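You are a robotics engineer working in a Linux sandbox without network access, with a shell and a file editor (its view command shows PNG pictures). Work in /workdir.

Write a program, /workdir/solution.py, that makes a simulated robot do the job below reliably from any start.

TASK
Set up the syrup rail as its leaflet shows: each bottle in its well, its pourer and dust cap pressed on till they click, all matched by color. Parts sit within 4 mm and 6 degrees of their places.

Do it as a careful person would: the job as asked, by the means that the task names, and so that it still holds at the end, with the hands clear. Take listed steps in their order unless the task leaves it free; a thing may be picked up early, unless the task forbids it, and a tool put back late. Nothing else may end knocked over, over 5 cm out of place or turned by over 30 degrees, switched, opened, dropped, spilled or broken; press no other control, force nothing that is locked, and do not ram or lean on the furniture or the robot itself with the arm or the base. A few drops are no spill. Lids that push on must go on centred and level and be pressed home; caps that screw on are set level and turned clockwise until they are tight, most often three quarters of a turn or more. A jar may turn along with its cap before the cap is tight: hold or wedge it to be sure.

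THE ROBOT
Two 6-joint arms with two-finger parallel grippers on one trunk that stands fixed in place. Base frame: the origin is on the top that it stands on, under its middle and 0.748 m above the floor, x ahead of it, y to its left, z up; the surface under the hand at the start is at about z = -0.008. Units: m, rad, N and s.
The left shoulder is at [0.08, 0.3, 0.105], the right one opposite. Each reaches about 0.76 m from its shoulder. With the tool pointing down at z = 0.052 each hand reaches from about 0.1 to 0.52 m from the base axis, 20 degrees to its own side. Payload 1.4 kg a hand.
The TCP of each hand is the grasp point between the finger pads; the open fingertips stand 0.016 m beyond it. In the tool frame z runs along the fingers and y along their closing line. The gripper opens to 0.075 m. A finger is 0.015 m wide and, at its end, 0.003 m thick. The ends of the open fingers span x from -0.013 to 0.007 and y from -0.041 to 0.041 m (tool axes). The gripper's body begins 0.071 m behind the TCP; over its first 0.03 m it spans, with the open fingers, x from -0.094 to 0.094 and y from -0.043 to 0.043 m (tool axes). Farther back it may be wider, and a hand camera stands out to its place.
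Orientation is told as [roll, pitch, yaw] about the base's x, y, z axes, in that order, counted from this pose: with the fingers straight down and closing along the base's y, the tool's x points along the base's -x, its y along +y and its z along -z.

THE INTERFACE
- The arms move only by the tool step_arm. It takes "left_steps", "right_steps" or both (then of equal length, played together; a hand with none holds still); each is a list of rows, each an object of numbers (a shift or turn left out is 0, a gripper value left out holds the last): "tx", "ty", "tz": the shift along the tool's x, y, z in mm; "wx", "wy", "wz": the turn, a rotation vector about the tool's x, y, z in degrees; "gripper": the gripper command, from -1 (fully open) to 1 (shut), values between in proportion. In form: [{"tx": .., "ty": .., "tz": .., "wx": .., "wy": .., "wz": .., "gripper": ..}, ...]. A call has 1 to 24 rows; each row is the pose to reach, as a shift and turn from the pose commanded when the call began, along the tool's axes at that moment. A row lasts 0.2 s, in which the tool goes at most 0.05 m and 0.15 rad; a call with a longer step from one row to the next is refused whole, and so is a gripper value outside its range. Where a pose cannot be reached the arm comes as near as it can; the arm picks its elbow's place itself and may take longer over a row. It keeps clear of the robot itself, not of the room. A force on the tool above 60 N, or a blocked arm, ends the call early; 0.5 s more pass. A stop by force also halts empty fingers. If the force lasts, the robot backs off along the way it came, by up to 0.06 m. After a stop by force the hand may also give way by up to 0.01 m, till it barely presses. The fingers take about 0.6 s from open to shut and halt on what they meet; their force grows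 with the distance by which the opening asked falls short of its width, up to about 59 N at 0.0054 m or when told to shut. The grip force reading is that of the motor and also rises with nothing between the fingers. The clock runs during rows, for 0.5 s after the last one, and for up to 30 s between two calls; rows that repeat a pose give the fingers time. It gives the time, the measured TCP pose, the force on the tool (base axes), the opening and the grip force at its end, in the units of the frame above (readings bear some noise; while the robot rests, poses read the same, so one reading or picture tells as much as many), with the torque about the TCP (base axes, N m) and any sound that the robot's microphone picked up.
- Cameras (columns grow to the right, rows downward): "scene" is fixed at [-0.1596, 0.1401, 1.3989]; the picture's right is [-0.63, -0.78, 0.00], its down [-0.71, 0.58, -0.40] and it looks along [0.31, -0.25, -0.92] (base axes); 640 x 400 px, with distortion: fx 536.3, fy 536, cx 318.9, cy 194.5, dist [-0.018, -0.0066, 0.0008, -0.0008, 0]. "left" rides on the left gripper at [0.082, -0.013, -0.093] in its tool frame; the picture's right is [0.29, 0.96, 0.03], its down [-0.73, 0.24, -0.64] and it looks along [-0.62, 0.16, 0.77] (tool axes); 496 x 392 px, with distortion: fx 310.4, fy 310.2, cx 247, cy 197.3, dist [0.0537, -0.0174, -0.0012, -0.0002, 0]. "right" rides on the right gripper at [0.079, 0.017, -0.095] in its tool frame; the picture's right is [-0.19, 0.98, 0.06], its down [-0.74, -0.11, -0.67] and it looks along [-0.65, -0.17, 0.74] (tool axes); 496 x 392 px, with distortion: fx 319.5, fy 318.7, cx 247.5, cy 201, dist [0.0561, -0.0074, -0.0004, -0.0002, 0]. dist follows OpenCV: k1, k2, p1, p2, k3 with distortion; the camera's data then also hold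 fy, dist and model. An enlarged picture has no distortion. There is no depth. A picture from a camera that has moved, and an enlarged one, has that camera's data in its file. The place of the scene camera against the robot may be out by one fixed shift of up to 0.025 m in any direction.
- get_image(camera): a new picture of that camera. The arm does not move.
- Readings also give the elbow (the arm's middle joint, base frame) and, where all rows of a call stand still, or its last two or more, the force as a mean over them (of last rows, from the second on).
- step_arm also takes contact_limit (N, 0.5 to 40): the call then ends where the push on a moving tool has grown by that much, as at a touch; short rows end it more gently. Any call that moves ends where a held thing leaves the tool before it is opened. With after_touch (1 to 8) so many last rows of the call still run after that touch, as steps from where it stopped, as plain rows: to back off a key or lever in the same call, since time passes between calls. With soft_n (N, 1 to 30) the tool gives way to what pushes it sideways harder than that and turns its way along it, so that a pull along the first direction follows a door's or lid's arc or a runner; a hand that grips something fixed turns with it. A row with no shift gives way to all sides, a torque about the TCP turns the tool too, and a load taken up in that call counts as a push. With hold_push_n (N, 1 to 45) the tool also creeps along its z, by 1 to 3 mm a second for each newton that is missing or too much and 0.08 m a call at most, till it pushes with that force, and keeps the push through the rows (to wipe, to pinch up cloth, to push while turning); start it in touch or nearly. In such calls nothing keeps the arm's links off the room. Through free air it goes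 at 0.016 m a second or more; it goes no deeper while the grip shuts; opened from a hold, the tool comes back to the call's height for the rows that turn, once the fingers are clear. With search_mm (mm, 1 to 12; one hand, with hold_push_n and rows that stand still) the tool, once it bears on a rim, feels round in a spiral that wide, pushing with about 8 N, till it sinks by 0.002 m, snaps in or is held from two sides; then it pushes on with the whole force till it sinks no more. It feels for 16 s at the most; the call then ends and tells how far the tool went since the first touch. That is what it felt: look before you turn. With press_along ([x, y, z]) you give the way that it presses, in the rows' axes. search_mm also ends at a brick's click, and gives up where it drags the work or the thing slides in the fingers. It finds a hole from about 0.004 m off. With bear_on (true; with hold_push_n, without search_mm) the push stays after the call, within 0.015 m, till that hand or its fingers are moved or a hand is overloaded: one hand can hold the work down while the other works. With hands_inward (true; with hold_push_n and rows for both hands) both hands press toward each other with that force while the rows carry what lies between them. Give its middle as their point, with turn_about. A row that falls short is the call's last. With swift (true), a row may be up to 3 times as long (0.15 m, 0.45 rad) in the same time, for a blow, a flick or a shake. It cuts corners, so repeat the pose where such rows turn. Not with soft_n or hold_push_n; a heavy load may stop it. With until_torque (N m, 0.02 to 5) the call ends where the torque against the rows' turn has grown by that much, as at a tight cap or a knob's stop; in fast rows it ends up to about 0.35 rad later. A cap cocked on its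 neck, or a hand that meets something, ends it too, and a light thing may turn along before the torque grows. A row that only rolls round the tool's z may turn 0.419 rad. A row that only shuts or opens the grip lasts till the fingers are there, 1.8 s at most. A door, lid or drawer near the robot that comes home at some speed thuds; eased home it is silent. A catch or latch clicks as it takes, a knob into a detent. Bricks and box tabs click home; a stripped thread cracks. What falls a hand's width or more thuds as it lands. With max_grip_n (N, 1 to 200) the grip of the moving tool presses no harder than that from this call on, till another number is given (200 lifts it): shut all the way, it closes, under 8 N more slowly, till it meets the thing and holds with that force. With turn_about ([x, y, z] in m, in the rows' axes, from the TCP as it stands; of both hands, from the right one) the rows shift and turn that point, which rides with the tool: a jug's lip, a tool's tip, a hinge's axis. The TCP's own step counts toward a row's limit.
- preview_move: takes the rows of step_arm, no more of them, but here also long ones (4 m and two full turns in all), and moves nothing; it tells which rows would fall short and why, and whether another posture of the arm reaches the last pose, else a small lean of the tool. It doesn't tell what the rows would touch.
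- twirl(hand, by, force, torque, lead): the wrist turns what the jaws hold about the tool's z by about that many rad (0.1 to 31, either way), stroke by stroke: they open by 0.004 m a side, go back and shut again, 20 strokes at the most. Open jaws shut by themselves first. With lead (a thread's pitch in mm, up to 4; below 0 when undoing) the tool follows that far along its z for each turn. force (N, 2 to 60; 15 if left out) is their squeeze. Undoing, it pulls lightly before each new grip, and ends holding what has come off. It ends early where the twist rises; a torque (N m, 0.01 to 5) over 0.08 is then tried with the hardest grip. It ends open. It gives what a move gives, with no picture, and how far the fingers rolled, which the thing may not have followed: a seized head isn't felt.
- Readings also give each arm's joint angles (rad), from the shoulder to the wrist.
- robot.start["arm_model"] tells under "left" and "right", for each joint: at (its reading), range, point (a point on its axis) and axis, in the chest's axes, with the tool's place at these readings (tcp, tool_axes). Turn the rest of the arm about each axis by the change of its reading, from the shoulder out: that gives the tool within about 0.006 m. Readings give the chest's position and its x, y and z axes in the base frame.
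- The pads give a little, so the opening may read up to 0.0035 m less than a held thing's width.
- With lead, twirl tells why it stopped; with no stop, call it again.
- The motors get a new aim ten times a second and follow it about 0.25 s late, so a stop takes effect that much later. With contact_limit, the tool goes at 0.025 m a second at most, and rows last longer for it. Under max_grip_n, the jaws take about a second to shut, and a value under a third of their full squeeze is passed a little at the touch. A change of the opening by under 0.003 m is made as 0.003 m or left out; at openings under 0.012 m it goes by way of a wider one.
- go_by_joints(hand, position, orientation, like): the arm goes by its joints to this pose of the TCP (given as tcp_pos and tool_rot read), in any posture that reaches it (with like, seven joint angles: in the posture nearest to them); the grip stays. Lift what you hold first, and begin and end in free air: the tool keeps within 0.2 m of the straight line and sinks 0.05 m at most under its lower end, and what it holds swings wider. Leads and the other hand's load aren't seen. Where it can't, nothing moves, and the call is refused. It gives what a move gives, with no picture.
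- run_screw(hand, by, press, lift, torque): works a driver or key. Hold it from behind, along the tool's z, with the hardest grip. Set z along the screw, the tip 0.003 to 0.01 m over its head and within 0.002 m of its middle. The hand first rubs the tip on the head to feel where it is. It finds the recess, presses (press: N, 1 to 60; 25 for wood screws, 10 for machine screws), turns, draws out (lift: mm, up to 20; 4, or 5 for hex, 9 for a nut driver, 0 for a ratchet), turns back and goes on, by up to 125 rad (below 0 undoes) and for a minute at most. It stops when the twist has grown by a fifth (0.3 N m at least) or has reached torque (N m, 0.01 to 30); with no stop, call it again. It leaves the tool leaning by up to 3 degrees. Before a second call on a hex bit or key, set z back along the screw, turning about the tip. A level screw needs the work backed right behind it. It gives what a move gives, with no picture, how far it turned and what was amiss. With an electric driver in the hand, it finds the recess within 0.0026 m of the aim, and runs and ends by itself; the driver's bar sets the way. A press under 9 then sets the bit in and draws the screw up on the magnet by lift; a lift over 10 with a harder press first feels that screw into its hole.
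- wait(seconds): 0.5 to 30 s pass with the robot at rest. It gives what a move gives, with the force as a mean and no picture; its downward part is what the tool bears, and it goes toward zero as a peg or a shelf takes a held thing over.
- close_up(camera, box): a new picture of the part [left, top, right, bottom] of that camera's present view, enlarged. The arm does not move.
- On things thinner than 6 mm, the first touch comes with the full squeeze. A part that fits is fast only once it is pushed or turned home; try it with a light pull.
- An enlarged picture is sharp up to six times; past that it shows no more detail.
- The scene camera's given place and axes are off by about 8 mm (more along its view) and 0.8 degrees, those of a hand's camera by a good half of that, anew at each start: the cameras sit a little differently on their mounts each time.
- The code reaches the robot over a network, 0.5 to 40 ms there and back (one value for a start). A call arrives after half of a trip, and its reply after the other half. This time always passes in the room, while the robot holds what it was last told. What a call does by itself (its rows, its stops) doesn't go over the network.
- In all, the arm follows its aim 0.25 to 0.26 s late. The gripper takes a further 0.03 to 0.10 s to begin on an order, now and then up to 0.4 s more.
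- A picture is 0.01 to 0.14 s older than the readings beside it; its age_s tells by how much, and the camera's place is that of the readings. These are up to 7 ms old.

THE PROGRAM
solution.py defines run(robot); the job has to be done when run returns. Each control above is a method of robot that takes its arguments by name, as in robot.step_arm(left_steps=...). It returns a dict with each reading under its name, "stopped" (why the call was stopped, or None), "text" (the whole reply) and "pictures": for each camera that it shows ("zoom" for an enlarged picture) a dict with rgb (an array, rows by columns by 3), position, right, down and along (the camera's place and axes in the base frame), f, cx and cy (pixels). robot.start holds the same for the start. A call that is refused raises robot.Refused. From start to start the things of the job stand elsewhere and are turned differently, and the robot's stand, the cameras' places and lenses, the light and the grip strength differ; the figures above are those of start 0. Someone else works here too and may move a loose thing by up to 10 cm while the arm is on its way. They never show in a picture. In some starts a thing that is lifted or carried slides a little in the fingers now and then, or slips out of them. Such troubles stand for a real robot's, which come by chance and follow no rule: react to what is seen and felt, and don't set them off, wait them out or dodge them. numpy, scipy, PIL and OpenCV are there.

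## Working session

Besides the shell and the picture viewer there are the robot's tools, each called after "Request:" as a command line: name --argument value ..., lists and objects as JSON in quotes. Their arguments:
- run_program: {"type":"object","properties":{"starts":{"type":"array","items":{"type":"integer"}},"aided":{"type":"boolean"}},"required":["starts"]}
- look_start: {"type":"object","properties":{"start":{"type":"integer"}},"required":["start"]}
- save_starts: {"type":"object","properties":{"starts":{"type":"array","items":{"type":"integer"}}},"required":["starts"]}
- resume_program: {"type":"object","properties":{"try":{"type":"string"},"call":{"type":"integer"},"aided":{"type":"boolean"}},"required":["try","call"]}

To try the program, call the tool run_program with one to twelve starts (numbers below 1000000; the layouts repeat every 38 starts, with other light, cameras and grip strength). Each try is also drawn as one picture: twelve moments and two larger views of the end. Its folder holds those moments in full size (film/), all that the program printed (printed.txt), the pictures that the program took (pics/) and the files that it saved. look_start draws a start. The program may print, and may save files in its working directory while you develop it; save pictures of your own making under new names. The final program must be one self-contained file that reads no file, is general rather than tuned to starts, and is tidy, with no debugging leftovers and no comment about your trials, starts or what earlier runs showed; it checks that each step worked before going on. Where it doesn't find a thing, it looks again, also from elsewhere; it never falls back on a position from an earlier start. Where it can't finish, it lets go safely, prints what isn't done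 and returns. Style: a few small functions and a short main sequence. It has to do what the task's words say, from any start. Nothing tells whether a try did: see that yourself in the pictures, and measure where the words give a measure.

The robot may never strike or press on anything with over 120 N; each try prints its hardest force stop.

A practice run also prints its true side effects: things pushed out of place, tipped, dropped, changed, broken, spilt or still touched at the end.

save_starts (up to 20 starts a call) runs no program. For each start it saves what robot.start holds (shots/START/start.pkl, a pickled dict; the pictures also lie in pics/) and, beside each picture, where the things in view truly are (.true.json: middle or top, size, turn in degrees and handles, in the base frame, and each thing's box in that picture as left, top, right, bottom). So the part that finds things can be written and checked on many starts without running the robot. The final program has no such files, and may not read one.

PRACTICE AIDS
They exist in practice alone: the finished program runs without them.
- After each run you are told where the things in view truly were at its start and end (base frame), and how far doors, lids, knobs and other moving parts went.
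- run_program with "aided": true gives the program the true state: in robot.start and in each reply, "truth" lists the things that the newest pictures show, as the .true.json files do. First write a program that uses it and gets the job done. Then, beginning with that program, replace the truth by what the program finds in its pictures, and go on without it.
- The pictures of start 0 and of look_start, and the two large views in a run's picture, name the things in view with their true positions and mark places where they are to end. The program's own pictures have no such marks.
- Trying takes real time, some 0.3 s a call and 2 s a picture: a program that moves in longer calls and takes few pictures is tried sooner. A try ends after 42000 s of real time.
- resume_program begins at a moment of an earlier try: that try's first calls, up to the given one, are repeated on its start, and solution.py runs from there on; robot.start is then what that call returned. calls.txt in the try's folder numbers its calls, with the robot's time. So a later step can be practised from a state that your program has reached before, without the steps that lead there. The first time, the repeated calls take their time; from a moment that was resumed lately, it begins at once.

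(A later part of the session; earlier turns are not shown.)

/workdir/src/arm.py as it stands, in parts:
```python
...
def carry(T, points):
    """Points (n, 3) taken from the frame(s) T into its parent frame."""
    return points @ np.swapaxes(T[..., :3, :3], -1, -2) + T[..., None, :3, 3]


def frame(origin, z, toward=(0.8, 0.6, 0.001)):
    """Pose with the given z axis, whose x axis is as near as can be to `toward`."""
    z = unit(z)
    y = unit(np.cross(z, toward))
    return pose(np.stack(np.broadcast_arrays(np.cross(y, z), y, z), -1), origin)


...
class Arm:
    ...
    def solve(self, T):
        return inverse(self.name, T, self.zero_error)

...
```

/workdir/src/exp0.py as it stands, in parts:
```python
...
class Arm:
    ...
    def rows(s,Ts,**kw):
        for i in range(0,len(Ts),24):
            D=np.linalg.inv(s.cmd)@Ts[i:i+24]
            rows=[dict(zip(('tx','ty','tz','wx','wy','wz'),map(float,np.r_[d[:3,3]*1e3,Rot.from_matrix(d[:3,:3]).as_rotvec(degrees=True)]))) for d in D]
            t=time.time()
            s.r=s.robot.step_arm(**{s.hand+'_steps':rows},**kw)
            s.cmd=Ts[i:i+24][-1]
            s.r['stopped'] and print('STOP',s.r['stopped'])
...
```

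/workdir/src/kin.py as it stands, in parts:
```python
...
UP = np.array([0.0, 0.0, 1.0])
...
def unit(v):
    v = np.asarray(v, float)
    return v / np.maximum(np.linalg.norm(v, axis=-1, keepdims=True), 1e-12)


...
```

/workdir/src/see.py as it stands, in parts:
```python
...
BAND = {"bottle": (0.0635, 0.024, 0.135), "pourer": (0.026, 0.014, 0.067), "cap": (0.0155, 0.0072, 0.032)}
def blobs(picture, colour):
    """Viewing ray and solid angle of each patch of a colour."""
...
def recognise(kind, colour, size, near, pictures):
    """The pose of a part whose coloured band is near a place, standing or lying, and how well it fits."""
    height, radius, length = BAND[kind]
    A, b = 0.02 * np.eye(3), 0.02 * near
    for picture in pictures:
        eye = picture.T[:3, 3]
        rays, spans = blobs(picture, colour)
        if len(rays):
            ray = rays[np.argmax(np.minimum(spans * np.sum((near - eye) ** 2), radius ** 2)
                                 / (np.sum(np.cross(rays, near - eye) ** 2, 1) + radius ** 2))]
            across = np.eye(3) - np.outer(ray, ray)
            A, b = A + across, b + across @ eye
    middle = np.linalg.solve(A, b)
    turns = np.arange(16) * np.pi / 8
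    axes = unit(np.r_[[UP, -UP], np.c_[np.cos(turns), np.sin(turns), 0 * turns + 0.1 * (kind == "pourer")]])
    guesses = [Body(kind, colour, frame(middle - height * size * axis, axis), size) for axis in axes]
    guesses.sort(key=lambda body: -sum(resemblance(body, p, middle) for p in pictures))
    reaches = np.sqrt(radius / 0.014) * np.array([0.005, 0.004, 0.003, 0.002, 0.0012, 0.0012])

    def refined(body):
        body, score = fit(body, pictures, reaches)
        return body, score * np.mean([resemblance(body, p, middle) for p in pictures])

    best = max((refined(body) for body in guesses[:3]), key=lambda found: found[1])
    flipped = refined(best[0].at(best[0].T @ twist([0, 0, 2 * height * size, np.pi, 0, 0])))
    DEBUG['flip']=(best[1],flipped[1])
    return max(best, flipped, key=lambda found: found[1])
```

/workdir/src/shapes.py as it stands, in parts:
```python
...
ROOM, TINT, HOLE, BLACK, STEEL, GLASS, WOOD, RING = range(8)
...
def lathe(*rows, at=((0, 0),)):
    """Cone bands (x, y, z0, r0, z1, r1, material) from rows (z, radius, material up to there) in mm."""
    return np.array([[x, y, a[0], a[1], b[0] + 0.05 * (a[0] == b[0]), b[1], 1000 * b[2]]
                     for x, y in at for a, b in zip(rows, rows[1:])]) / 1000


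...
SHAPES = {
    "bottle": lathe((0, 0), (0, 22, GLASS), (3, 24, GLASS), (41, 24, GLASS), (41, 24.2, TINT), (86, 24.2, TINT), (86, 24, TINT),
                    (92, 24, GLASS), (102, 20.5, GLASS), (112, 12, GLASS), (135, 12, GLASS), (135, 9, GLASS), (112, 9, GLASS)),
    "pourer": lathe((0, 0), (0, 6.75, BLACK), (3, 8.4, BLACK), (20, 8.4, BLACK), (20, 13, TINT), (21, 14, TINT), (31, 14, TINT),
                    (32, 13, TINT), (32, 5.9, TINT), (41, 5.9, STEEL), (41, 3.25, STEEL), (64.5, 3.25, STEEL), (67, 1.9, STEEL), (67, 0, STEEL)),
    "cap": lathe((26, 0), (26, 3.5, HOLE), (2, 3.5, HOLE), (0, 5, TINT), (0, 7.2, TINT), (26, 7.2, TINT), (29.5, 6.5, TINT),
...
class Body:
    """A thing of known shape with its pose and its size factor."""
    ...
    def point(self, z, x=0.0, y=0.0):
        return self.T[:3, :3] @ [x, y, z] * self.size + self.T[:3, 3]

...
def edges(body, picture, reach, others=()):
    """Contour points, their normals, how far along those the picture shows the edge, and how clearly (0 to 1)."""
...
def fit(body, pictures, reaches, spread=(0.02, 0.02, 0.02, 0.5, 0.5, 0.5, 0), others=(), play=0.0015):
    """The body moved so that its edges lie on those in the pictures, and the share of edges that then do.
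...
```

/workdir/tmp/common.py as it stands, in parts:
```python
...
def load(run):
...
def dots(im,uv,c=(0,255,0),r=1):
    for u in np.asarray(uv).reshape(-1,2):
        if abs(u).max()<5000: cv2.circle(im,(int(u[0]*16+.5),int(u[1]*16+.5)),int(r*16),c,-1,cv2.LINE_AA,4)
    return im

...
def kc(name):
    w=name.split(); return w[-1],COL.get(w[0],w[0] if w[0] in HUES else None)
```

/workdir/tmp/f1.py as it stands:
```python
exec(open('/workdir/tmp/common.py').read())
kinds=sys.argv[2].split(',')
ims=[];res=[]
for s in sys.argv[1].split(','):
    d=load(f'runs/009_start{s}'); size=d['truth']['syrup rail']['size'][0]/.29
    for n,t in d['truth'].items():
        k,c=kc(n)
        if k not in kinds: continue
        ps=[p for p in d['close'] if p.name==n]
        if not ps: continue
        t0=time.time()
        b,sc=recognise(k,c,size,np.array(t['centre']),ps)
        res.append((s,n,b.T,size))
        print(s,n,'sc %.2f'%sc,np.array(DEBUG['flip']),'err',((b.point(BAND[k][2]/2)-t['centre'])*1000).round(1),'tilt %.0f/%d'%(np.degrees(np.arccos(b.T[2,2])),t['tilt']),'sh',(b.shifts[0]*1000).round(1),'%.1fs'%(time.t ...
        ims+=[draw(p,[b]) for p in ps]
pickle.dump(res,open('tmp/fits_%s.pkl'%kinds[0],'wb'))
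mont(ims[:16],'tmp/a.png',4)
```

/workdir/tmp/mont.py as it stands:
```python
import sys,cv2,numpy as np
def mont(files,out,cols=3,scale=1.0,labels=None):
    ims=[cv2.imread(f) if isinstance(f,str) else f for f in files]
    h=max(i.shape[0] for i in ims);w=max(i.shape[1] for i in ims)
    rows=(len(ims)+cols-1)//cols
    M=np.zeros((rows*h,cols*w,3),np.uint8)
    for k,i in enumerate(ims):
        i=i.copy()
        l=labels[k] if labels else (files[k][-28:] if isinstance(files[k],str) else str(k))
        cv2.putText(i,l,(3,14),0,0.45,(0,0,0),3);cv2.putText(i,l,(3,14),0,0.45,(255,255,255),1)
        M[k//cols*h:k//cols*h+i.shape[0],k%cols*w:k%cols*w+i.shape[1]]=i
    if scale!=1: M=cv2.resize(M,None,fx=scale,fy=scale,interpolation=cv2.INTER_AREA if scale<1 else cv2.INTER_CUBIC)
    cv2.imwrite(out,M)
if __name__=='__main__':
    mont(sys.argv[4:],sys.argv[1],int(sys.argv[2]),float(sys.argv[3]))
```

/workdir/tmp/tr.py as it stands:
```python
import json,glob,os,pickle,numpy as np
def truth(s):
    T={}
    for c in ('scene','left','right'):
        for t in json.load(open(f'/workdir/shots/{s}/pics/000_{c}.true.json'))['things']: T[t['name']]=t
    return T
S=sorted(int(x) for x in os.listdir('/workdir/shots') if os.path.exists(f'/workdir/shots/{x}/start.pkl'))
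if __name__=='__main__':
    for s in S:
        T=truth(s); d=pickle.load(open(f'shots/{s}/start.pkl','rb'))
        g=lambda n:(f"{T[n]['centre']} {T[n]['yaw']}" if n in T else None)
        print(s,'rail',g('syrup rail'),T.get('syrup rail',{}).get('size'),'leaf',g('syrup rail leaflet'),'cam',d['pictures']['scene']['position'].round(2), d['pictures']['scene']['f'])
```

View /workdir/tmp/a.png

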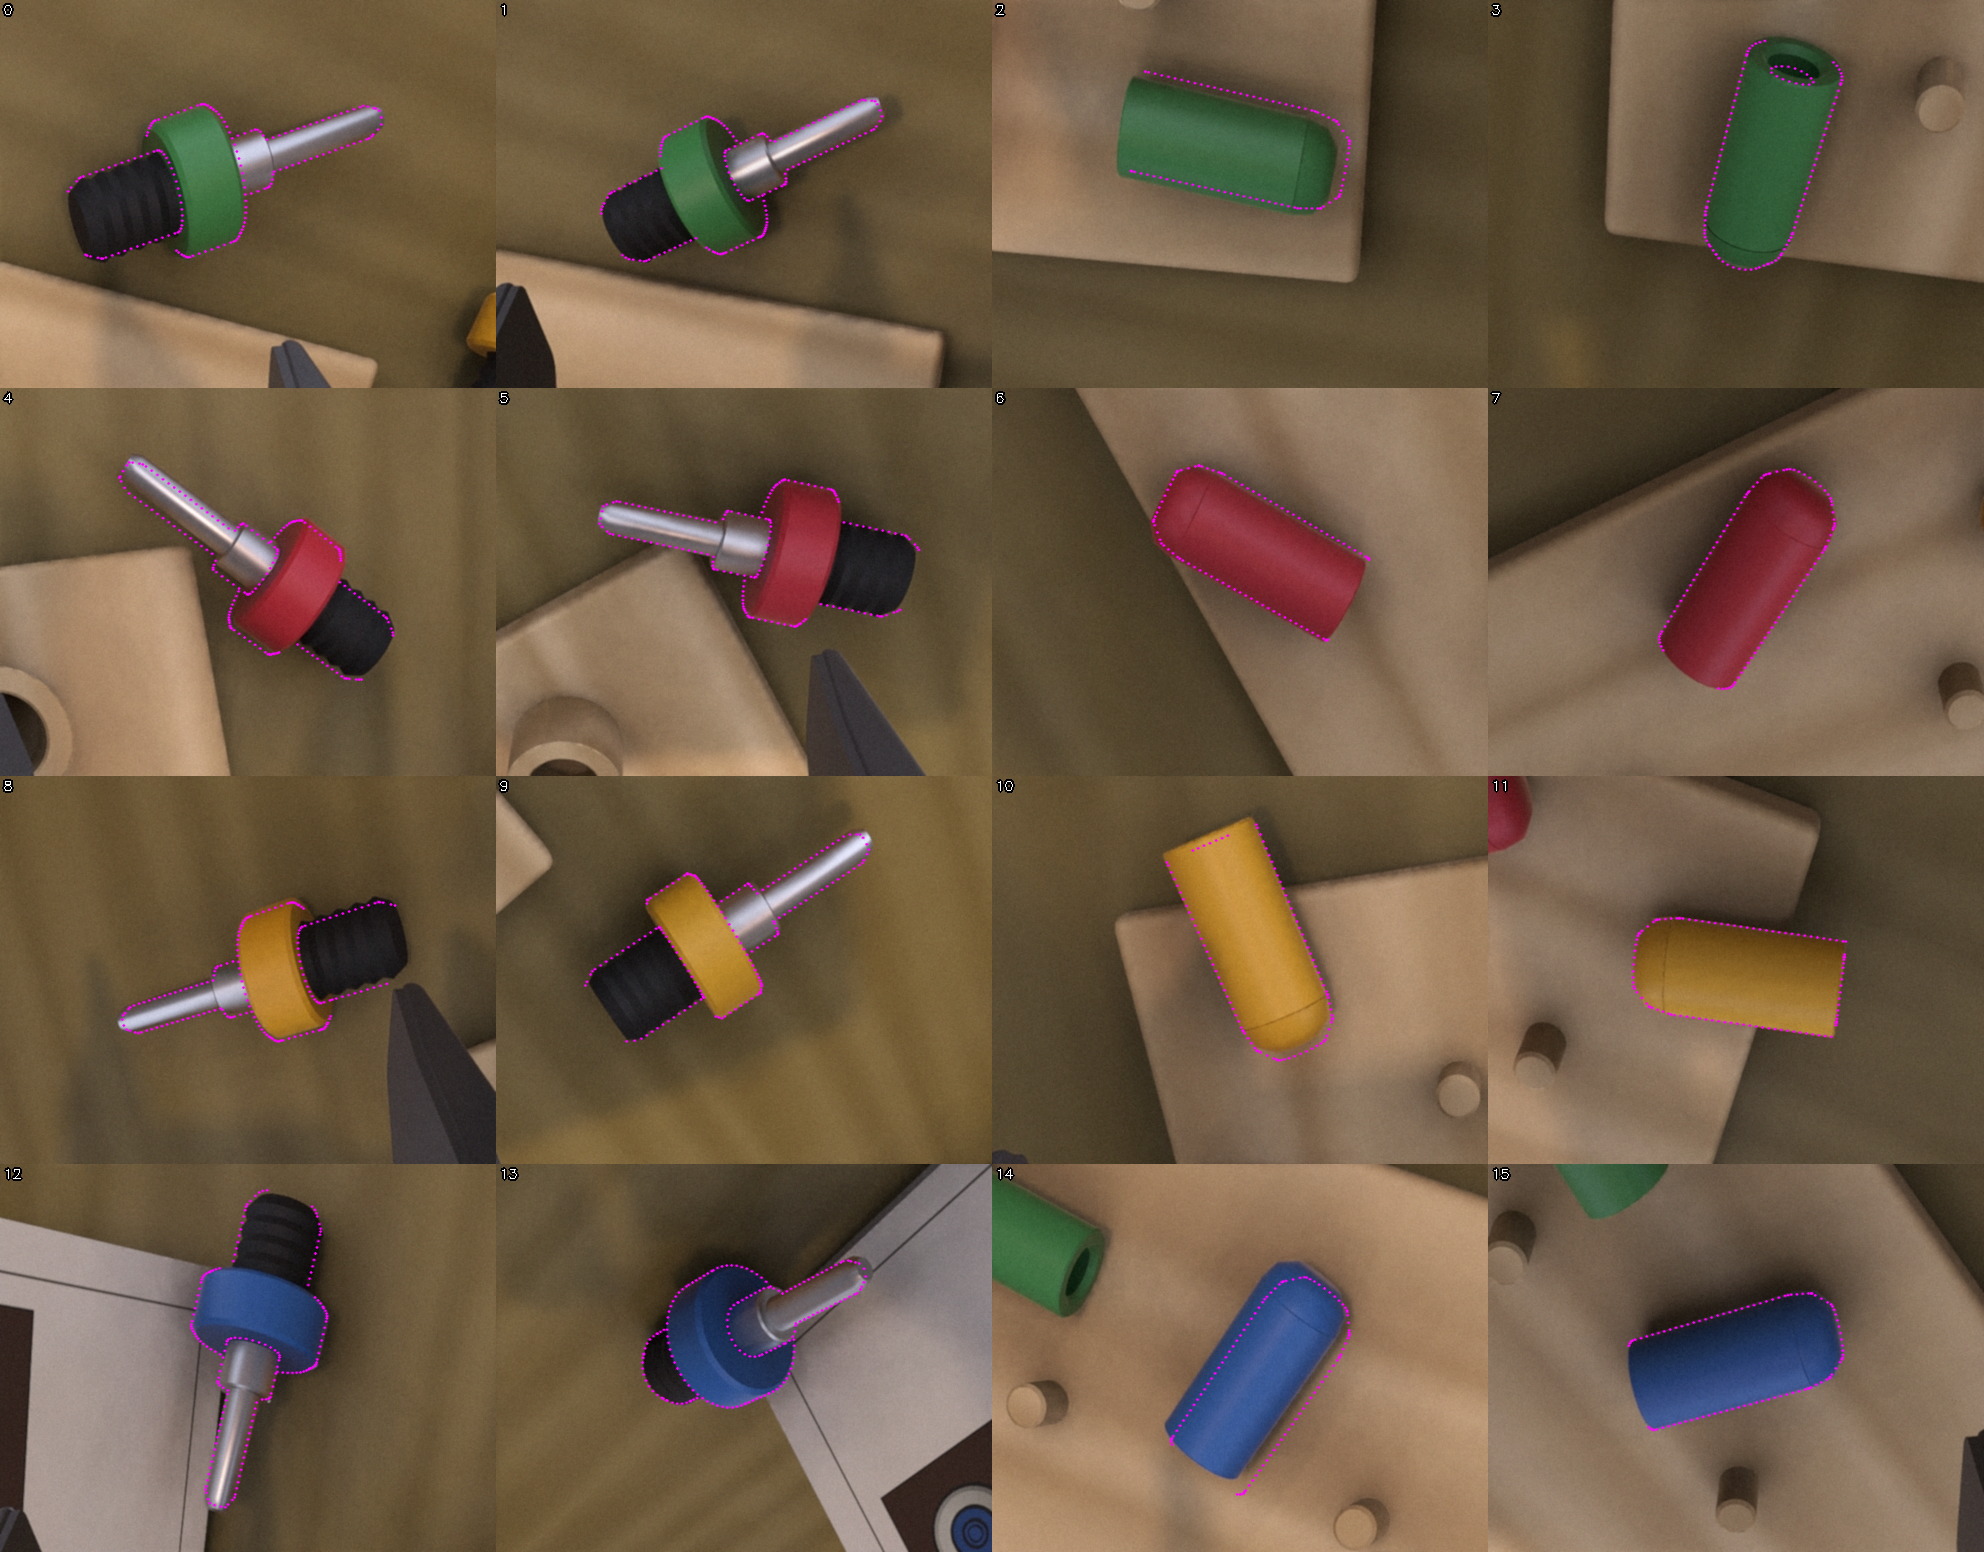

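```bash
cd /workdir && python3 - <<'EOF'
s=open('/workdir/src/shapes.py').read()
s=s.replace('''    return np.array([[x, y, a[0], a[1], b[0] + 0.05 * (a[0] == b[0]), b[1], 1000 * b[2]]
                     for x, y in at for a, b in zip(rows, rows[1:])]) / 1000''','''    rows = [(z + 0.005 * i, *rest) for i, (z, *rest) in enumerate(rows)]
    return np.array([[x, y, *a[:2], *b[:2], 1000 * b[2]] for x, y in at for a, b in zip(rows, rows[1:])]) / 1000''')
open('/workdir/src/shapes.py','w').write(s)
import sys; sys.path.insert(0,'tmp')
from tr import *
R={}
for s in S:
    T=truth(s)
    if 'syrup rail' not in T: continue
    k=T['syrup rail']['size'][0]/.29
    for n,t in T.items():
        if 'size' in t: R.setdefault(n.split()[-1] if 'board' not in n else n,[]).append(np.array(t['size'])/k*1000)
for k,v in R.items(): print(k,np.mean(v,0).round(2),np.std(v,0).round(2))
EOF
cat > tmp/f2.py <<'EOF'
exec(open('/workdir/tmp/common.py').read())
k=sys.argv[1]
res=pickle.load(open(f'tmp/fits_{k}.pkl','rb'))
L=BAND[k][2] if k in BAND else .05; px=1700/L
im=np.full((int(px*(BAND[k][1] if k in BAND else .03))+100,1900,3),255,np.uint8)
to=lambda z,r:np.stack([100+z*px,20+r*px],-1)
st=.001 if k!='bottle' else .002
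for a in np.arange(0,L+.001,st):
    big=round(a/st)%5==0
    cv2.line(im,(int(100+a*px),0),(int(100+a*px),2000),(170,)*3 if big else (230,)*3); cv2.line(im,(0,int(20+a*px)),(2000,int(20+a*px)),(170,)*3 if big else (230,)*3)
    if big: cv2.putText(im,'%d'%round(a*1000),(int(100+a*px),14),0,.45,(0,0,0)); cv2.putText(im,'%d'%round(a*1000),(5,int(20+a*px)),0,.45,(0,0,0))
last=None; dd=[]
for s,n,T,size in res:
    if s!=last: d=load(f'runs/009_start{s}'); last=s
    for p in d['close']:
        if p.name!=n: continue
        b0=Body(k,kc(n)[1],T,size)
        b,sc=fit(b0,[p],[.004,.002,.001,.001]); 
        mid=b0.point(L/2); dd.append((b.point(L/2)-mid)@unit(mid-p.T[:3,3])/np.linalg.norm(mid-p.T[:3,3]))
        pts,nn,m,c=edges(b,p,.001 if k!='bottle' else .002)
        X=carry(np.linalg.inv(b.T),(pts+nn*m[:,None])[c>.1])/size
        dots(im,to(X[:,2]+np.random.randn(len(X))*0,np.hypot(X[:,0],X[:,1])),(200,60,0),.6)
for x,y,z0,r0,z1,r1,m in SHAPES[k]: cv2.line(im,tuple(to(z0,r0).astype(int)),tuple(to(z1,r1).astype(int)),(0,0,255),1)
cv2.imwrite(f'tmp/prof_{k}.png',im); print(k,'single-view depth vs stereo %',np.median(dd)*100,np.percentile(dd,[10,90])*100)
EOF
for k in cap pourer bottle; do python3 tmp/f1.py 3,6,7,9,12,16,17,19,23,27 $k > tmp/o_$k.txt; python3 tmp/f2.py $k; done; python3 -c "
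import cv2,numpy as np
cv2.imwrite('tmp/b.png',np.vstack([cv2.imread(f'tmp/prof_{k}.png') for k in('cap','pourer','bottle')]))"; cat tmp/o_bottle.txt
```

```text
rail [290.    84.07  45.02] [0.   0.26 0.31]
bottle [ 48.07  48.07 135.06] [0.3  0.3  0.34]
pourer [28.   28.   67.04] [0.27 0.27 0.26]
cap [14.34 14.34 32.  ] [0.31 0.31 0.27]
leaflet [406.67 186.52 256.93] [21.97 10.09 13.85]
syrup bottle board [200.01 200.01  15.94] [0.3  0.3  0.26]
pourer board [240. 200.  28.] [0.41 0.31 0.27]
cap single-view depth vs stereo % 0.38472131189782105 [-0.73  1.44]
pourer single-view depth vs stereo % 0.44291899030663784 [-0.25  2.06]
bottle single-view depth vs stereo % -0.3344332454254559 [-3.71  0.66]
3 mint bottle sc 0.11 [0.03 0.11] err [-4.4  8.7 -8.8] tilt 178/0 sh [-0.6  0.7 -0.7] 0.2s
3 grenadine bottle sc 0.24 [0.24 0.14] err [-9.7  9.6 -0.6] tilt 90/91 sh [-0.9 -1.9 -0.4] 0.2s
3 honey bottle sc 0.08 [0.05 0.08] err [ -6.4  -1.1 -19.7] tilt 90/0 sh [ 0.1 -0.4  0.5] 0.2s
3 curacao bottle sc 0.05 [0.03 0.05] err [  5.5  11.8 -31.4] tilt 89/0 sh [-0.7  0.4 -0.7] 0.2s
6 mint bottle sc 0.03 [0.03 0.02] err [-28.6  10.4 -17.2] tilt 87/0 sh [ 0.7 -0.7  0.6] 0.2s
6 grenadine bottle sc 0.29 [0.29 0.26] err [-11.6  -1.8   2.7] tilt 91/91 sh [-0.1  0.4  0.3] 0.2s
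6 honey bottle sc 0.04 [0.04 0.04] err [ -9.  -11.7 -31.5] tilt 92/0 sh [ 0.1  0.3 -0. ] 0.2s
6 curacao bottle sc 0.12 [0.11 0.12] err [-13.   -1.5 -15. ] tilt 1/0 sh [ 0.3 -0.8  0.3] 0.2s
7 mint bottle sc 0.06 [0.06 0.06] err [ -8.4   0.4 -21.4] tilt 90/0 sh [ 0.2 -0.4  0.4] 0.2s
7 grenadine bottle sc 0.03 [0.03 0.02] err [ -7.1 -19.4 -21.7] tilt 79/0 sh [-0.2  0.4  0. ] 0.2s
7 honey bottle sc 0.23 [0.23 0.23] err [-11.8  -3.    4. ] tilt 91/91 sh [ 0.2 -0.9  0.1] 0.2s
7 curacao bottle sc 0.16 [0.16 0.14] err [-13.8 -11.3   2.5] tilt 88/89 sh [ 0.   1.9 -0.1] 0.2s
9 mint bottle sc 0.05 [0.05 0.04] err [  9.3  -7.4 -39.5] tilt 89/0 sh [0.2 0.3 0.3] 0.2s
9 grenadine bottle sc 0.20 [0.2  0.18] err [ 7.2 -0.5 -5.5] tilt 91/91 sh [ 0.9 -1.2  0.6] 0.2s
9 honey bottle sc 0.05 [0.05 0.04] err [ 11.   -1.9 -31. ] tilt 93/0 sh [ 0.   0.2 -0.2] 0.2s
9 curacao bottle sc 0.23 [0.23 0.16] err [ 8.2  0.3 -9.3] tilt 91/91 sh [-0.8  0.5  0. ] 0.2s
12 mint bottle sc 0.05 [0.05 0.05] err [ -0.8  11.  -28.3] tilt 86/0 sh [-0.7  0.1 -0.8] 0.2s
12 grenadine bottle sc 0.06 [0.05 0.06] err [ -0.4   8.1 -30.6] tilt 91/0 sh [ 0.8 -0.4  1. ] 0.2s
12 honey bottle sc 0.26 [0.26 0.22] err [-7.2 -0.6  4.4] tilt 90/89 sh [ 0.2  0.3 -0.6] 0.2s
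12 curacao bottle sc 0.33 [0.33 0.24] err [-8.2  2.  -1.3] tilt 90/91 sh [-0.1 -1.1 -0. ] 0.2s
16 mint bottle sc 0.26 [0.26 0.15] err [-2.  16.4 -2.6] tilt 69/68 sh [-1.4 -1.5  0.3] 0.2s
16 grenadine bottle sc 0.27 [0.27 0.22] err [-6.1  4.7  1.8] tilt 89/91 sh [ 0.1 -1.3  0.4] 0.2s
16 honey bottle sc 0.04 [0.04 0.04] err [  4.3  10.2 -27.1] tilt 76/0 sh [ 0.  -0.2  0.2] 0.2s
16 curacao bottle sc 0.29 [0.29 0.17] err [-13.9  12.1  -2.6] tilt 90/91 sh [-0.3 -0.7  0.3] 0.2s
17 mint bottle sc 0.19 [0.19 0.18] err [ 0.3 -0.  -3.9] tilt 92/91 sh [1.2 1.2 0.8] 0.2s
17 grenadine bottle sc 0.26 [0.26 0.2 ] err [ 0.6 -0.5  1.5] tilt 92/91 sh [-0.5 -0.9 -0.5] 0.2s
17 honey bottle sc 0.07 [0.07 0.06] err [  8.6  -1.1 -23.1] tilt 89/0 sh [ 0.1  0.7 -0.6] 0.2s
17 curacao bottle sc 0.26 [0.26 0.2 ] err [-0.6  2.6 -4.7] tilt 89/89 sh [-0.6 -0.9 -0.4] 0.2s
19 mint bottle sc 0.02 [0.02 0.02] err [-14.    2.2 -16.3] tilt 97/0 sh [-0.1 -0.2  0. ] 0.2s
19 grenadine bottle sc 0.27 [0.27 0.22] err [ 4.3 -7.5  7.7] tilt 88/89 sh [-1.  -1.1 -0.8] 0.2s
19 honey bottle sc 0.01 [0.01 0.01] err [ -8.3  -1.8 -11.7] tilt 95/0 sh [ 0.1 -0.2  0.1] 0.2s
19 curacao bottle sc 0.05 [0.05 0.05] err [  5.5 -14.3 -23.5] tilt 93/0 sh [-0.1 -0.1 -0.3] 0.2s
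23 mint bottle sc 0.20 [0.2  0.16] err [  9.8 -13.   -5.3] tilt 91/91 sh [-2.2 -1.  -1. ] 0.2s
23 grenadine bottle sc 0.26 [0.26 0.21] err [14.1 -3.4  2. ] tilt 90/91 sh [0.7 1.9 0.2] 0.2s
23 curacao bottle sc 0.05 [0.05 0.05] err [ 20.9 -10.9 -33.2] tilt 89/0 sh [ 0.6 -0.5 -0. ] 0.2s
27 mint bottle sc 0.06 [0.06 0.03] err [-15.2  -8.5 -28.8] tilt 88/0 sh [-0.  -0.2 -0. ] 0.2s
27 grenadine bottle sc 0.06 [0.04 0.06] err [ -8.9  -4.1 -43.8] tilt 94/0 sh [-0.2  0.4  0. ] 0.2s
27 honey bottle sc 0.04 [0.03 0.04] err [ -8.6  -7.  -33.9] tilt 82/0 sh [-0.3 -0.3 -0.4] 0.2s
27 curacao bottle sc 0.25 [0.25 0.22] err [-15.   -2.2  -0.6] tilt 90/91 sh [-0.5  1.1 -0.7] 0.2s
```

View /workdir/tmp/b.png

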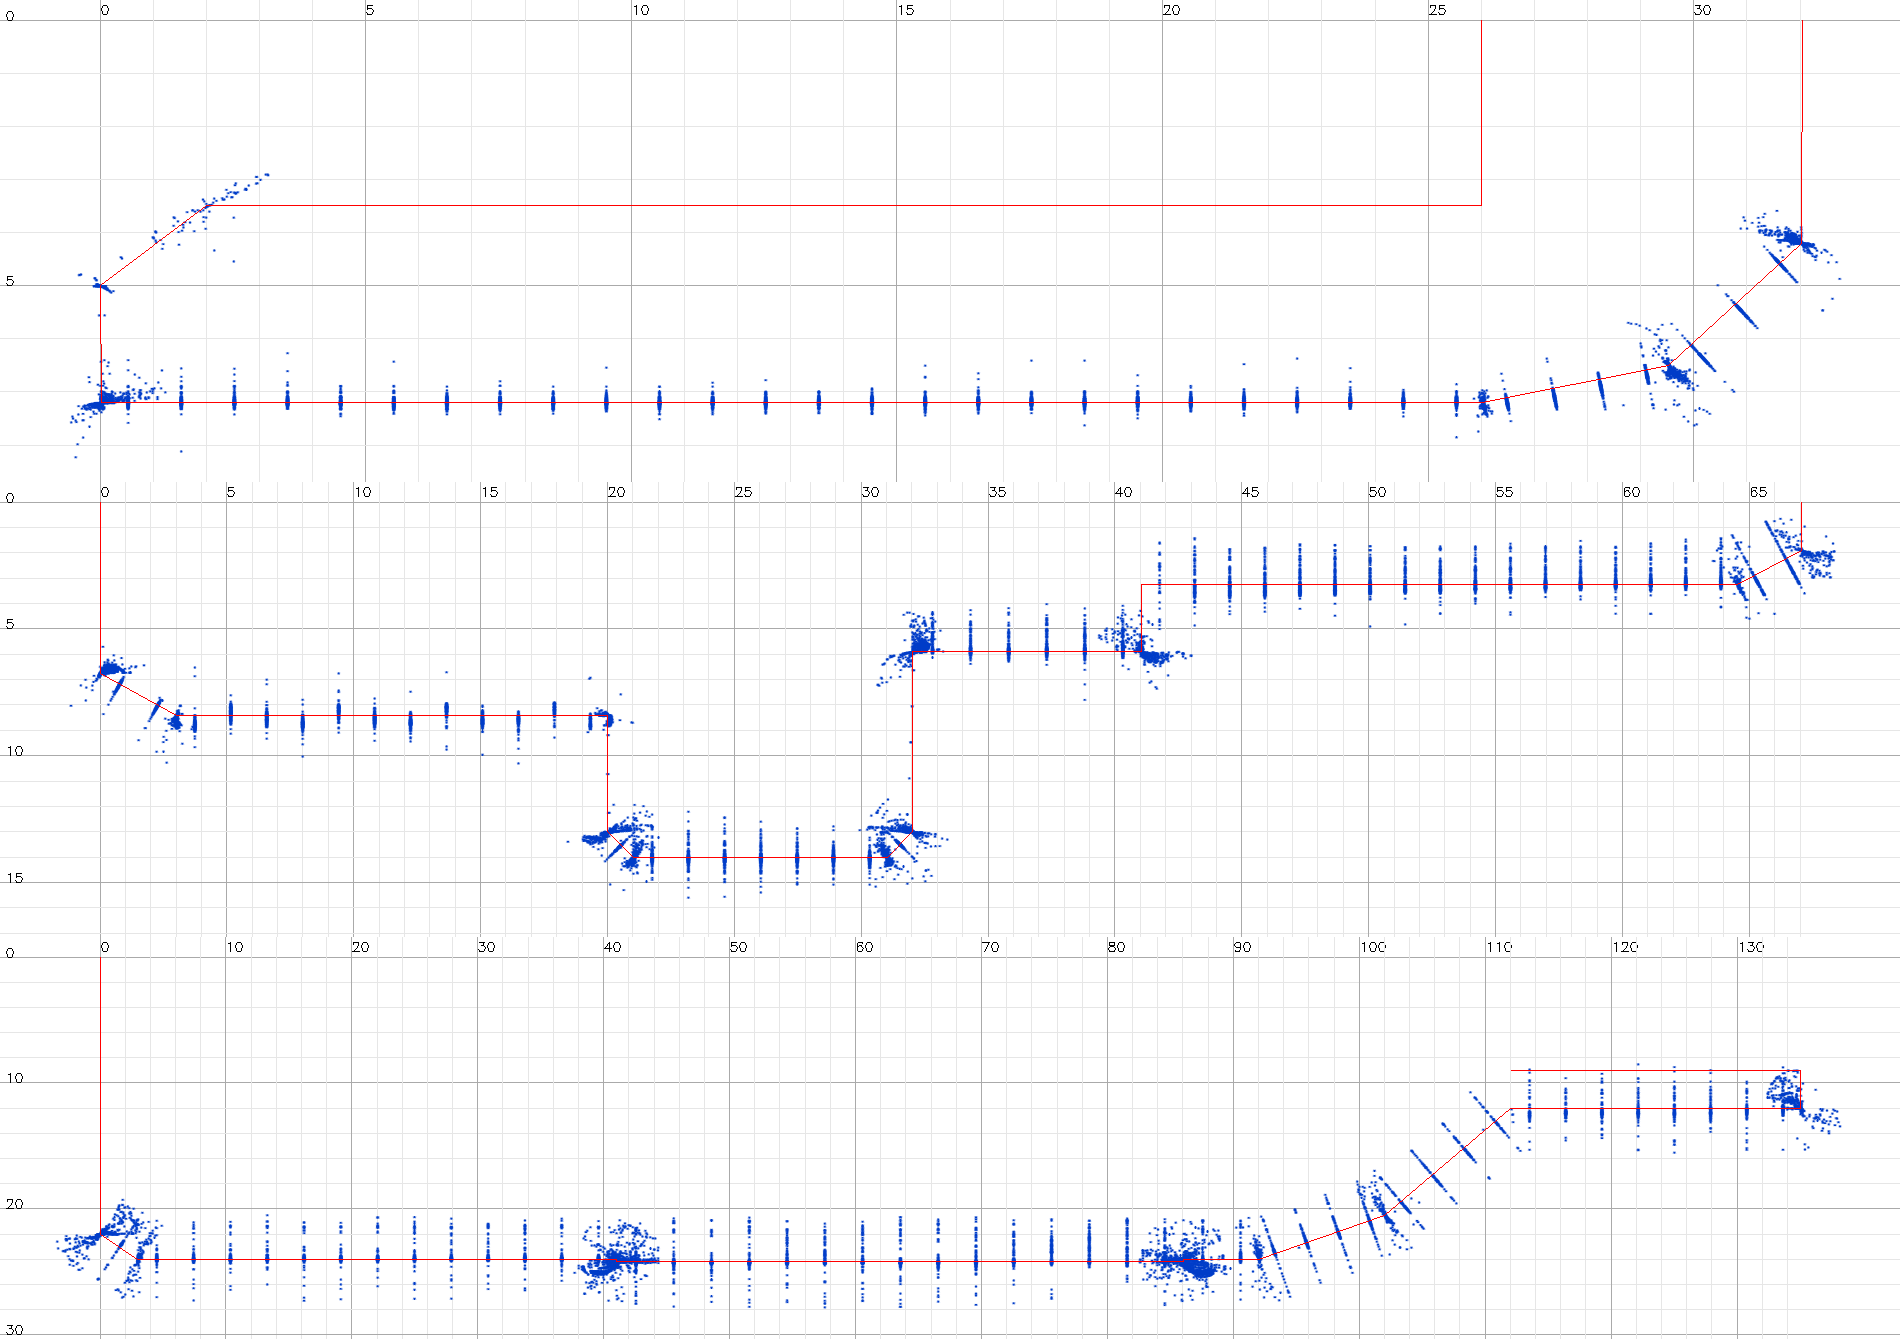

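```bash
cd /workdir && python3 - <<'EOF'
s=open('/workdir/src/see.py').read()
a=s.index("    A, b = 0.02"); b=s.index("    guesses.sort")
s=s[:a]+'''    eyes, across = [near], [0.02 * np.eye(3)]
    for picture in pictures:
        eye = picture.T[:3, 3]
        rays, spans = blobs(picture, colour)
        if len(rays):
            ray = rays[np.argmax(np.minimum(spans * np.sum((near - eye) ** 2), radius ** 2)
                                 / (np.sum(np.cross(rays, near - eye) ** 2, 1) + radius ** 2))]
            eyes.append(eye), across.append(np.eye(3) - np.outer(ray, ray))

    def guess(axis):
        bulge = 0.8 * radius * (kind == "bottle") * unit(np.cross(axis, np.cross(eyes - near, axis)))
        place = np.linalg.solve(sum(across), np.einsum("nij,nj->i", across, eyes - bulge))
        return Body(kind, colour, frame(place - height * size * axis, axis), size)

    turns = np.arange(16) * np.pi / 8
    guesses = [guess(axis) for axis in unit(np.r_[[UP, -UP], np.c_[np.cos(turns), np.sin(turns), 0 * turns + 0.1 * (kind == "pourer")]])]
    middle = guesses[0].point(height)
'''+s[b:]
s=s.replace("0.0635","0.064")
open('/workdir/src/see.py','w').write(s)
s=open('/workdir/src/shapes.py').read()
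s=s.replace("(41, 24, GLASS), (41, 24.2, TINT), (86, 24.2, TINT), (86, 24, TINT)","(40, 24.2, GLASS), (88, 24.2, TINT)")
open('/workdir/src/shapes.py','w').write(s)
EOF
cat > tmp/f3.py <<'EOF'
exec(open('/workdir/tmp/common.py').read())
k=sys.argv[1]
res=pickle.load(open(f'tmp/fits_{k}.pkl','rb'))
data=[];last=None
for s,n,T,size in res:
    if s!=last: d=load(f'runs/009_start{s}'); last=s
    data+=[[Body(k,kc(n)[1],T,size),p,T] for p in d['close'] if p.name==n]
S=SHAPES[k]; V0=np.r_[S[:1,2:4],S[:,4:6]]; V=V0.copy(); nv=len(V); reach=.001 if k!='bottle' else .002
for it in range(4):
    H=np.zeros((2*nv,2*nv));g=np.zeros(2*nv);dd=[];scs=[]
    for e in data:
        b,sc=fit(e[0],[e[1]],[.003,.002,reach,reach][2*(it>0):]); e[0]=b;p=e[1]; scs.append(sc)
        mid=b.at(e[2]).point(BAND[k][0]); dd.append((b.point(BAND[k][0])-mid)@unit(mid-p.T[:3,3])/np.linalg.norm(mid-p.T[:3,3]))
        pts,nn,m,c=edges(b,p,reach)
        if len(pts)<20: continue
        X=carry(np.linalg.inv(b.T),pts)/b.size; N=nn@b.T[:3,:3]
        zr=np.c_[X[:,2],np.hypot(X[:,0],X[:,1])]; nzr=np.c_[N[:,2],(N[:,:2]*unit(X[:,:2])).sum(1)]
        D=V[1:]-V[:-1]; u=(((zr[:,None]-V[:-1])*D).sum(-1)/(D*D).sum(-1)).clip(0,1); j=np.linalg.norm(V[:-1]+u[...,None]*D-zr[:,None],axis=-1).argmin(1); r=np.arange(len(j)); u=u[r,j]
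        Js=np.zeros((len(j),nv,2)); Js[r,j]=nzr*(1-u)[:,None]; Js[r,j+1]=nzr*u[:,None]; Js=Js.reshape(len(j),-1)
        Jp=np.c_[N,np.cross(X,N)[:,:2]]; w=c/(1+(m/(.3*reach))**2)**2/(.5*reach)**2
        Q=np.diag(w)-(w[:,None]*Jp)@np.linalg.solve(Jp.T*w@Jp+np.eye(5),Jp.T*w)
        H+=Js.T@Q@Js; g+=Js.T@Q@m
    sd=np.full((nv,2),.001); sd[(V0[:,0]<1e-4)|(V0[:,0]>BAND[k][2]-1e-4),0]=1e-6
    Pm=np.diag(1/sd.ravel()**2)
    V+=np.linalg.solve(H+Pm,g-Pm@(V-V0).ravel()).reshape(-1,2); S[:,2:4]=V[:-1];S[:,4:6]=V[1:]
    print('score',np.mean(scs).round(3),'depth%',np.percentile(dd,[10,50,90])*100)
print([tuple(v) for v in (V*1000).round(2).tolist()])
EOF
python3 tmp/f1.py 3,6,7,9,12,16,17,19,23,27 bottle | cut -c1-80 | awk '{print $1,$2,$5,$6,$7,$8,$9,$10,$11,$12,$13,$14,$15,$16}' | paste - - ; for k in cap pourer bottle; do python3 tmp/f3.py $k; done
```

```text
3 mint 0.04 [0.04 0.03] err [-11.5 24. 13. ] tilt 175/0 sh [-0.3	3 grenadine 0.31 [0.31 0.28] err [-9. 7.6 -1.7] tilt 91/91 sh [-1.2 
3 honey 0.28 [0.28 0.25] err [-3.6 4.4 -0.7] tilt 0/0 sh [-1. 0.1	3 curacao 0.26 [0.26 0.24] err [-5.4 10.2 -2.7] tilt 0/0 sh [ 1.4
6 mint 0.31 [0.31 0.26] err [-11.9 0.5 1.9] tilt 1/0 sh [ 0.1	6 grenadine 0.43 [0.43 0.36] err [-11.8 -1.2 1.8] tilt 92/91 sh [0. 
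6 honey 0.27 [0.27 0.23] err [-12.8 -0.5 -0.4] tilt 1/0 sh [-0.1 -0.	6 curacao 0.33 [0.33 0.27] err [-12.5 -1.2 -0.7] tilt 1/0 sh [ 0.5
7 mint 0.24 [0.24 0.23] err [-11.6 -9.2 2.9] tilt 0/0 sh [-0.2 3.9	7 grenadine 0.33 [0.33 0.31] err [-8.2 -7.7 2.1] tilt 1/0 sh [1.5 1.7
7 honey 0.36 [0.36 0.32] err [-9.8 -3.3 3.4] tilt 91/91 sh [-2.8 -0.6	7 curacao 0.28 [0.28 0.23] err [-13.4 -13. 0.7] tilt 90/89 sh [ 0.2
9 mint 0.23 [0.23 0.22] err [ 8. -0.4 -7.1] tilt 1/0 sh [	9 grenadine 0.26 [0.26 0.23] err [ 7.2 -0.2 -6.4] tilt 91/91 sh [
9 honey 0.27 [0.27 0.24] err [ 8.1 -1.3 -6.5] tilt 1/0 sh [0.3	9 curacao 0.34 [0.34 0.28] err [ 8.8 -0.1 -10.1] tilt 93/91 sh [-0.8
12 mint 0.31 [0.31 0.28] err [-5.5 1.6 -1. ] tilt 1/0 sh [	12 grenadine 0.27 [0.27 0.25] err [-6.3 0.7 -1.1] tilt 1/0 sh [-0.1 
12 honey 0.39 [0.39 0.31] err [-7. -1.2 2.7] tilt 88/89 sh [ 1.3	12 curacao 0.40 [0.4 0.34] err [-7.9 2.5 -2.6] tilt 92/91 sh [ 0.2
16 mint 0.39 [0.39 0.34] err [-3.4 16. -3.7] tilt 69/68 sh [-1.3 -1.1	16 grenadine 0.40 [0.4 0.33] err [-6.6 4.5 1.1] tilt 90/91 sh [ 0.2
16 honey 0.29 [0.29 0.26] err [-5.3 7.9 -2.4] tilt 1/0 sh [-0.2 0.5	16 curacao 0.41 [0.41 0.35] err [-13.9 12.5 -2.7] tilt 91/91 sh [-0. 
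17 mint 0.30 [0.3 0.24] err [ 0.9 1.7 -4.4] tilt 92/91 sh [	17 grenadine 0.40 [0.4 0.32] err [ 1.9 -1. 0.1] tilt 91/91 sh [-0.2
17 honey 0.29 [0.29 0.26] err [ 0.8 1.6 -2.5] tilt 1/0 sh [0.5	17 curacao 0.37 [0.37 0.29] err [-0. 2.4 -5.2] tilt 90/89 sh [-0.7 -
19 mint 0.26 [0.26 0.24] err [-1.4 -9.2 3.4] tilt 1/0 sh [0.5 1.1	19 grenadine 0.37 [0.37 0.3 ] err [ 5. -7.2 6.3] tilt 89/89 sh
19 honey 0.19 [0.19 0.16] err [ 0.8 -10.8 3.8] tilt 1/0 sh [	19 curacao 0.25 [0.25 0.24] err [ 0.5 -10.6 3. ] tilt 1/0 sh
23 mint 0.34 [0.34 0.3 ] err [ 9.9 -12.8 -5.2] tilt 92/91 sh	23 grenadine 0.36 [0.36 0.34] err [13.3 -3.4 1.5] tilt 91/91 sh [0.7 
23 curacao 0.28 [0.28 0.26] err [12.4 -7.8 -3.3] tilt 1/0 sh [-0.6 -1.	27 mint 0.37 [0.37 0.32] err [-15.6 -1.6 -2.3] tilt 1/0 sh [-0. 0.
27 grenadine 0.34 [0.34 0.28] err [-14.4 0.8 -1.7] tilt 1/0 sh [-0. 	27 honey 0.33 [0.33 0.3 ] err [-15. -0.5 -1.3] tilt 1/0 sh [-0.1
27 curacao 0.39 [0.39 0.34] err [-14.4 -2.7 -2. ] tilt 92/91 sh [-0.	
score 0.532 depth% [-0.71  0.42  1.44]
score 0.555 depth% [-0.29  0.68  1.76]
score 0.563 depth% [-0.21  0.81  1.86]
score 0.568 depth% [-0.01  0.87  1.92]
[(26.0, 0.0), (26.0, 3.5), (1.92, 3.12), (0.02, 5.54), (0.02, 7.21), (26.74, 7.24), (30.1, 6.59), (32.03, 4.25), (32.04, 0.0)]
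score 0.346 depth% [-0.18  0.51  1.8 ]
score 0.39 depth% [0.16 0.8  2.16]
score 0.428 depth% [0.25 0.77 2.3 ]
score 0.442 depth% [0.17 0.71 2.15]
[(0.0, -0.0), (0.01, 7.01), (2.63, 8.61), (19.21, 8.57), (19.21, 13.11), (20.2, 14.08), (30.27, 14.07), (31.34, 12.96), (31.71, 5.8), (40.97, 5.82), (40.84, 3.49), (64.96, 3.16), (67.06, 2.37), (67.06, 0.0)]
score 0.407 depth% [-0.28 -0.    0.43]
score 0.42 depth% [-0.16  0.16  0.59]
score 0.423 depth% [-0.12  0.21  0.68]
score 0.424 depth% [-0.1   0.23  0.7 ]
[(-0.0, 0.0), (0.01, 22.09), (2.85, 23.91), (40.07, 24.26), (88.04, 24.28), (92.26, 23.9), (102.25, 21.09), (112.95, 12.62), (135.04, 12.39), (135.04, 9.36), (112.09, 9.05)]
```

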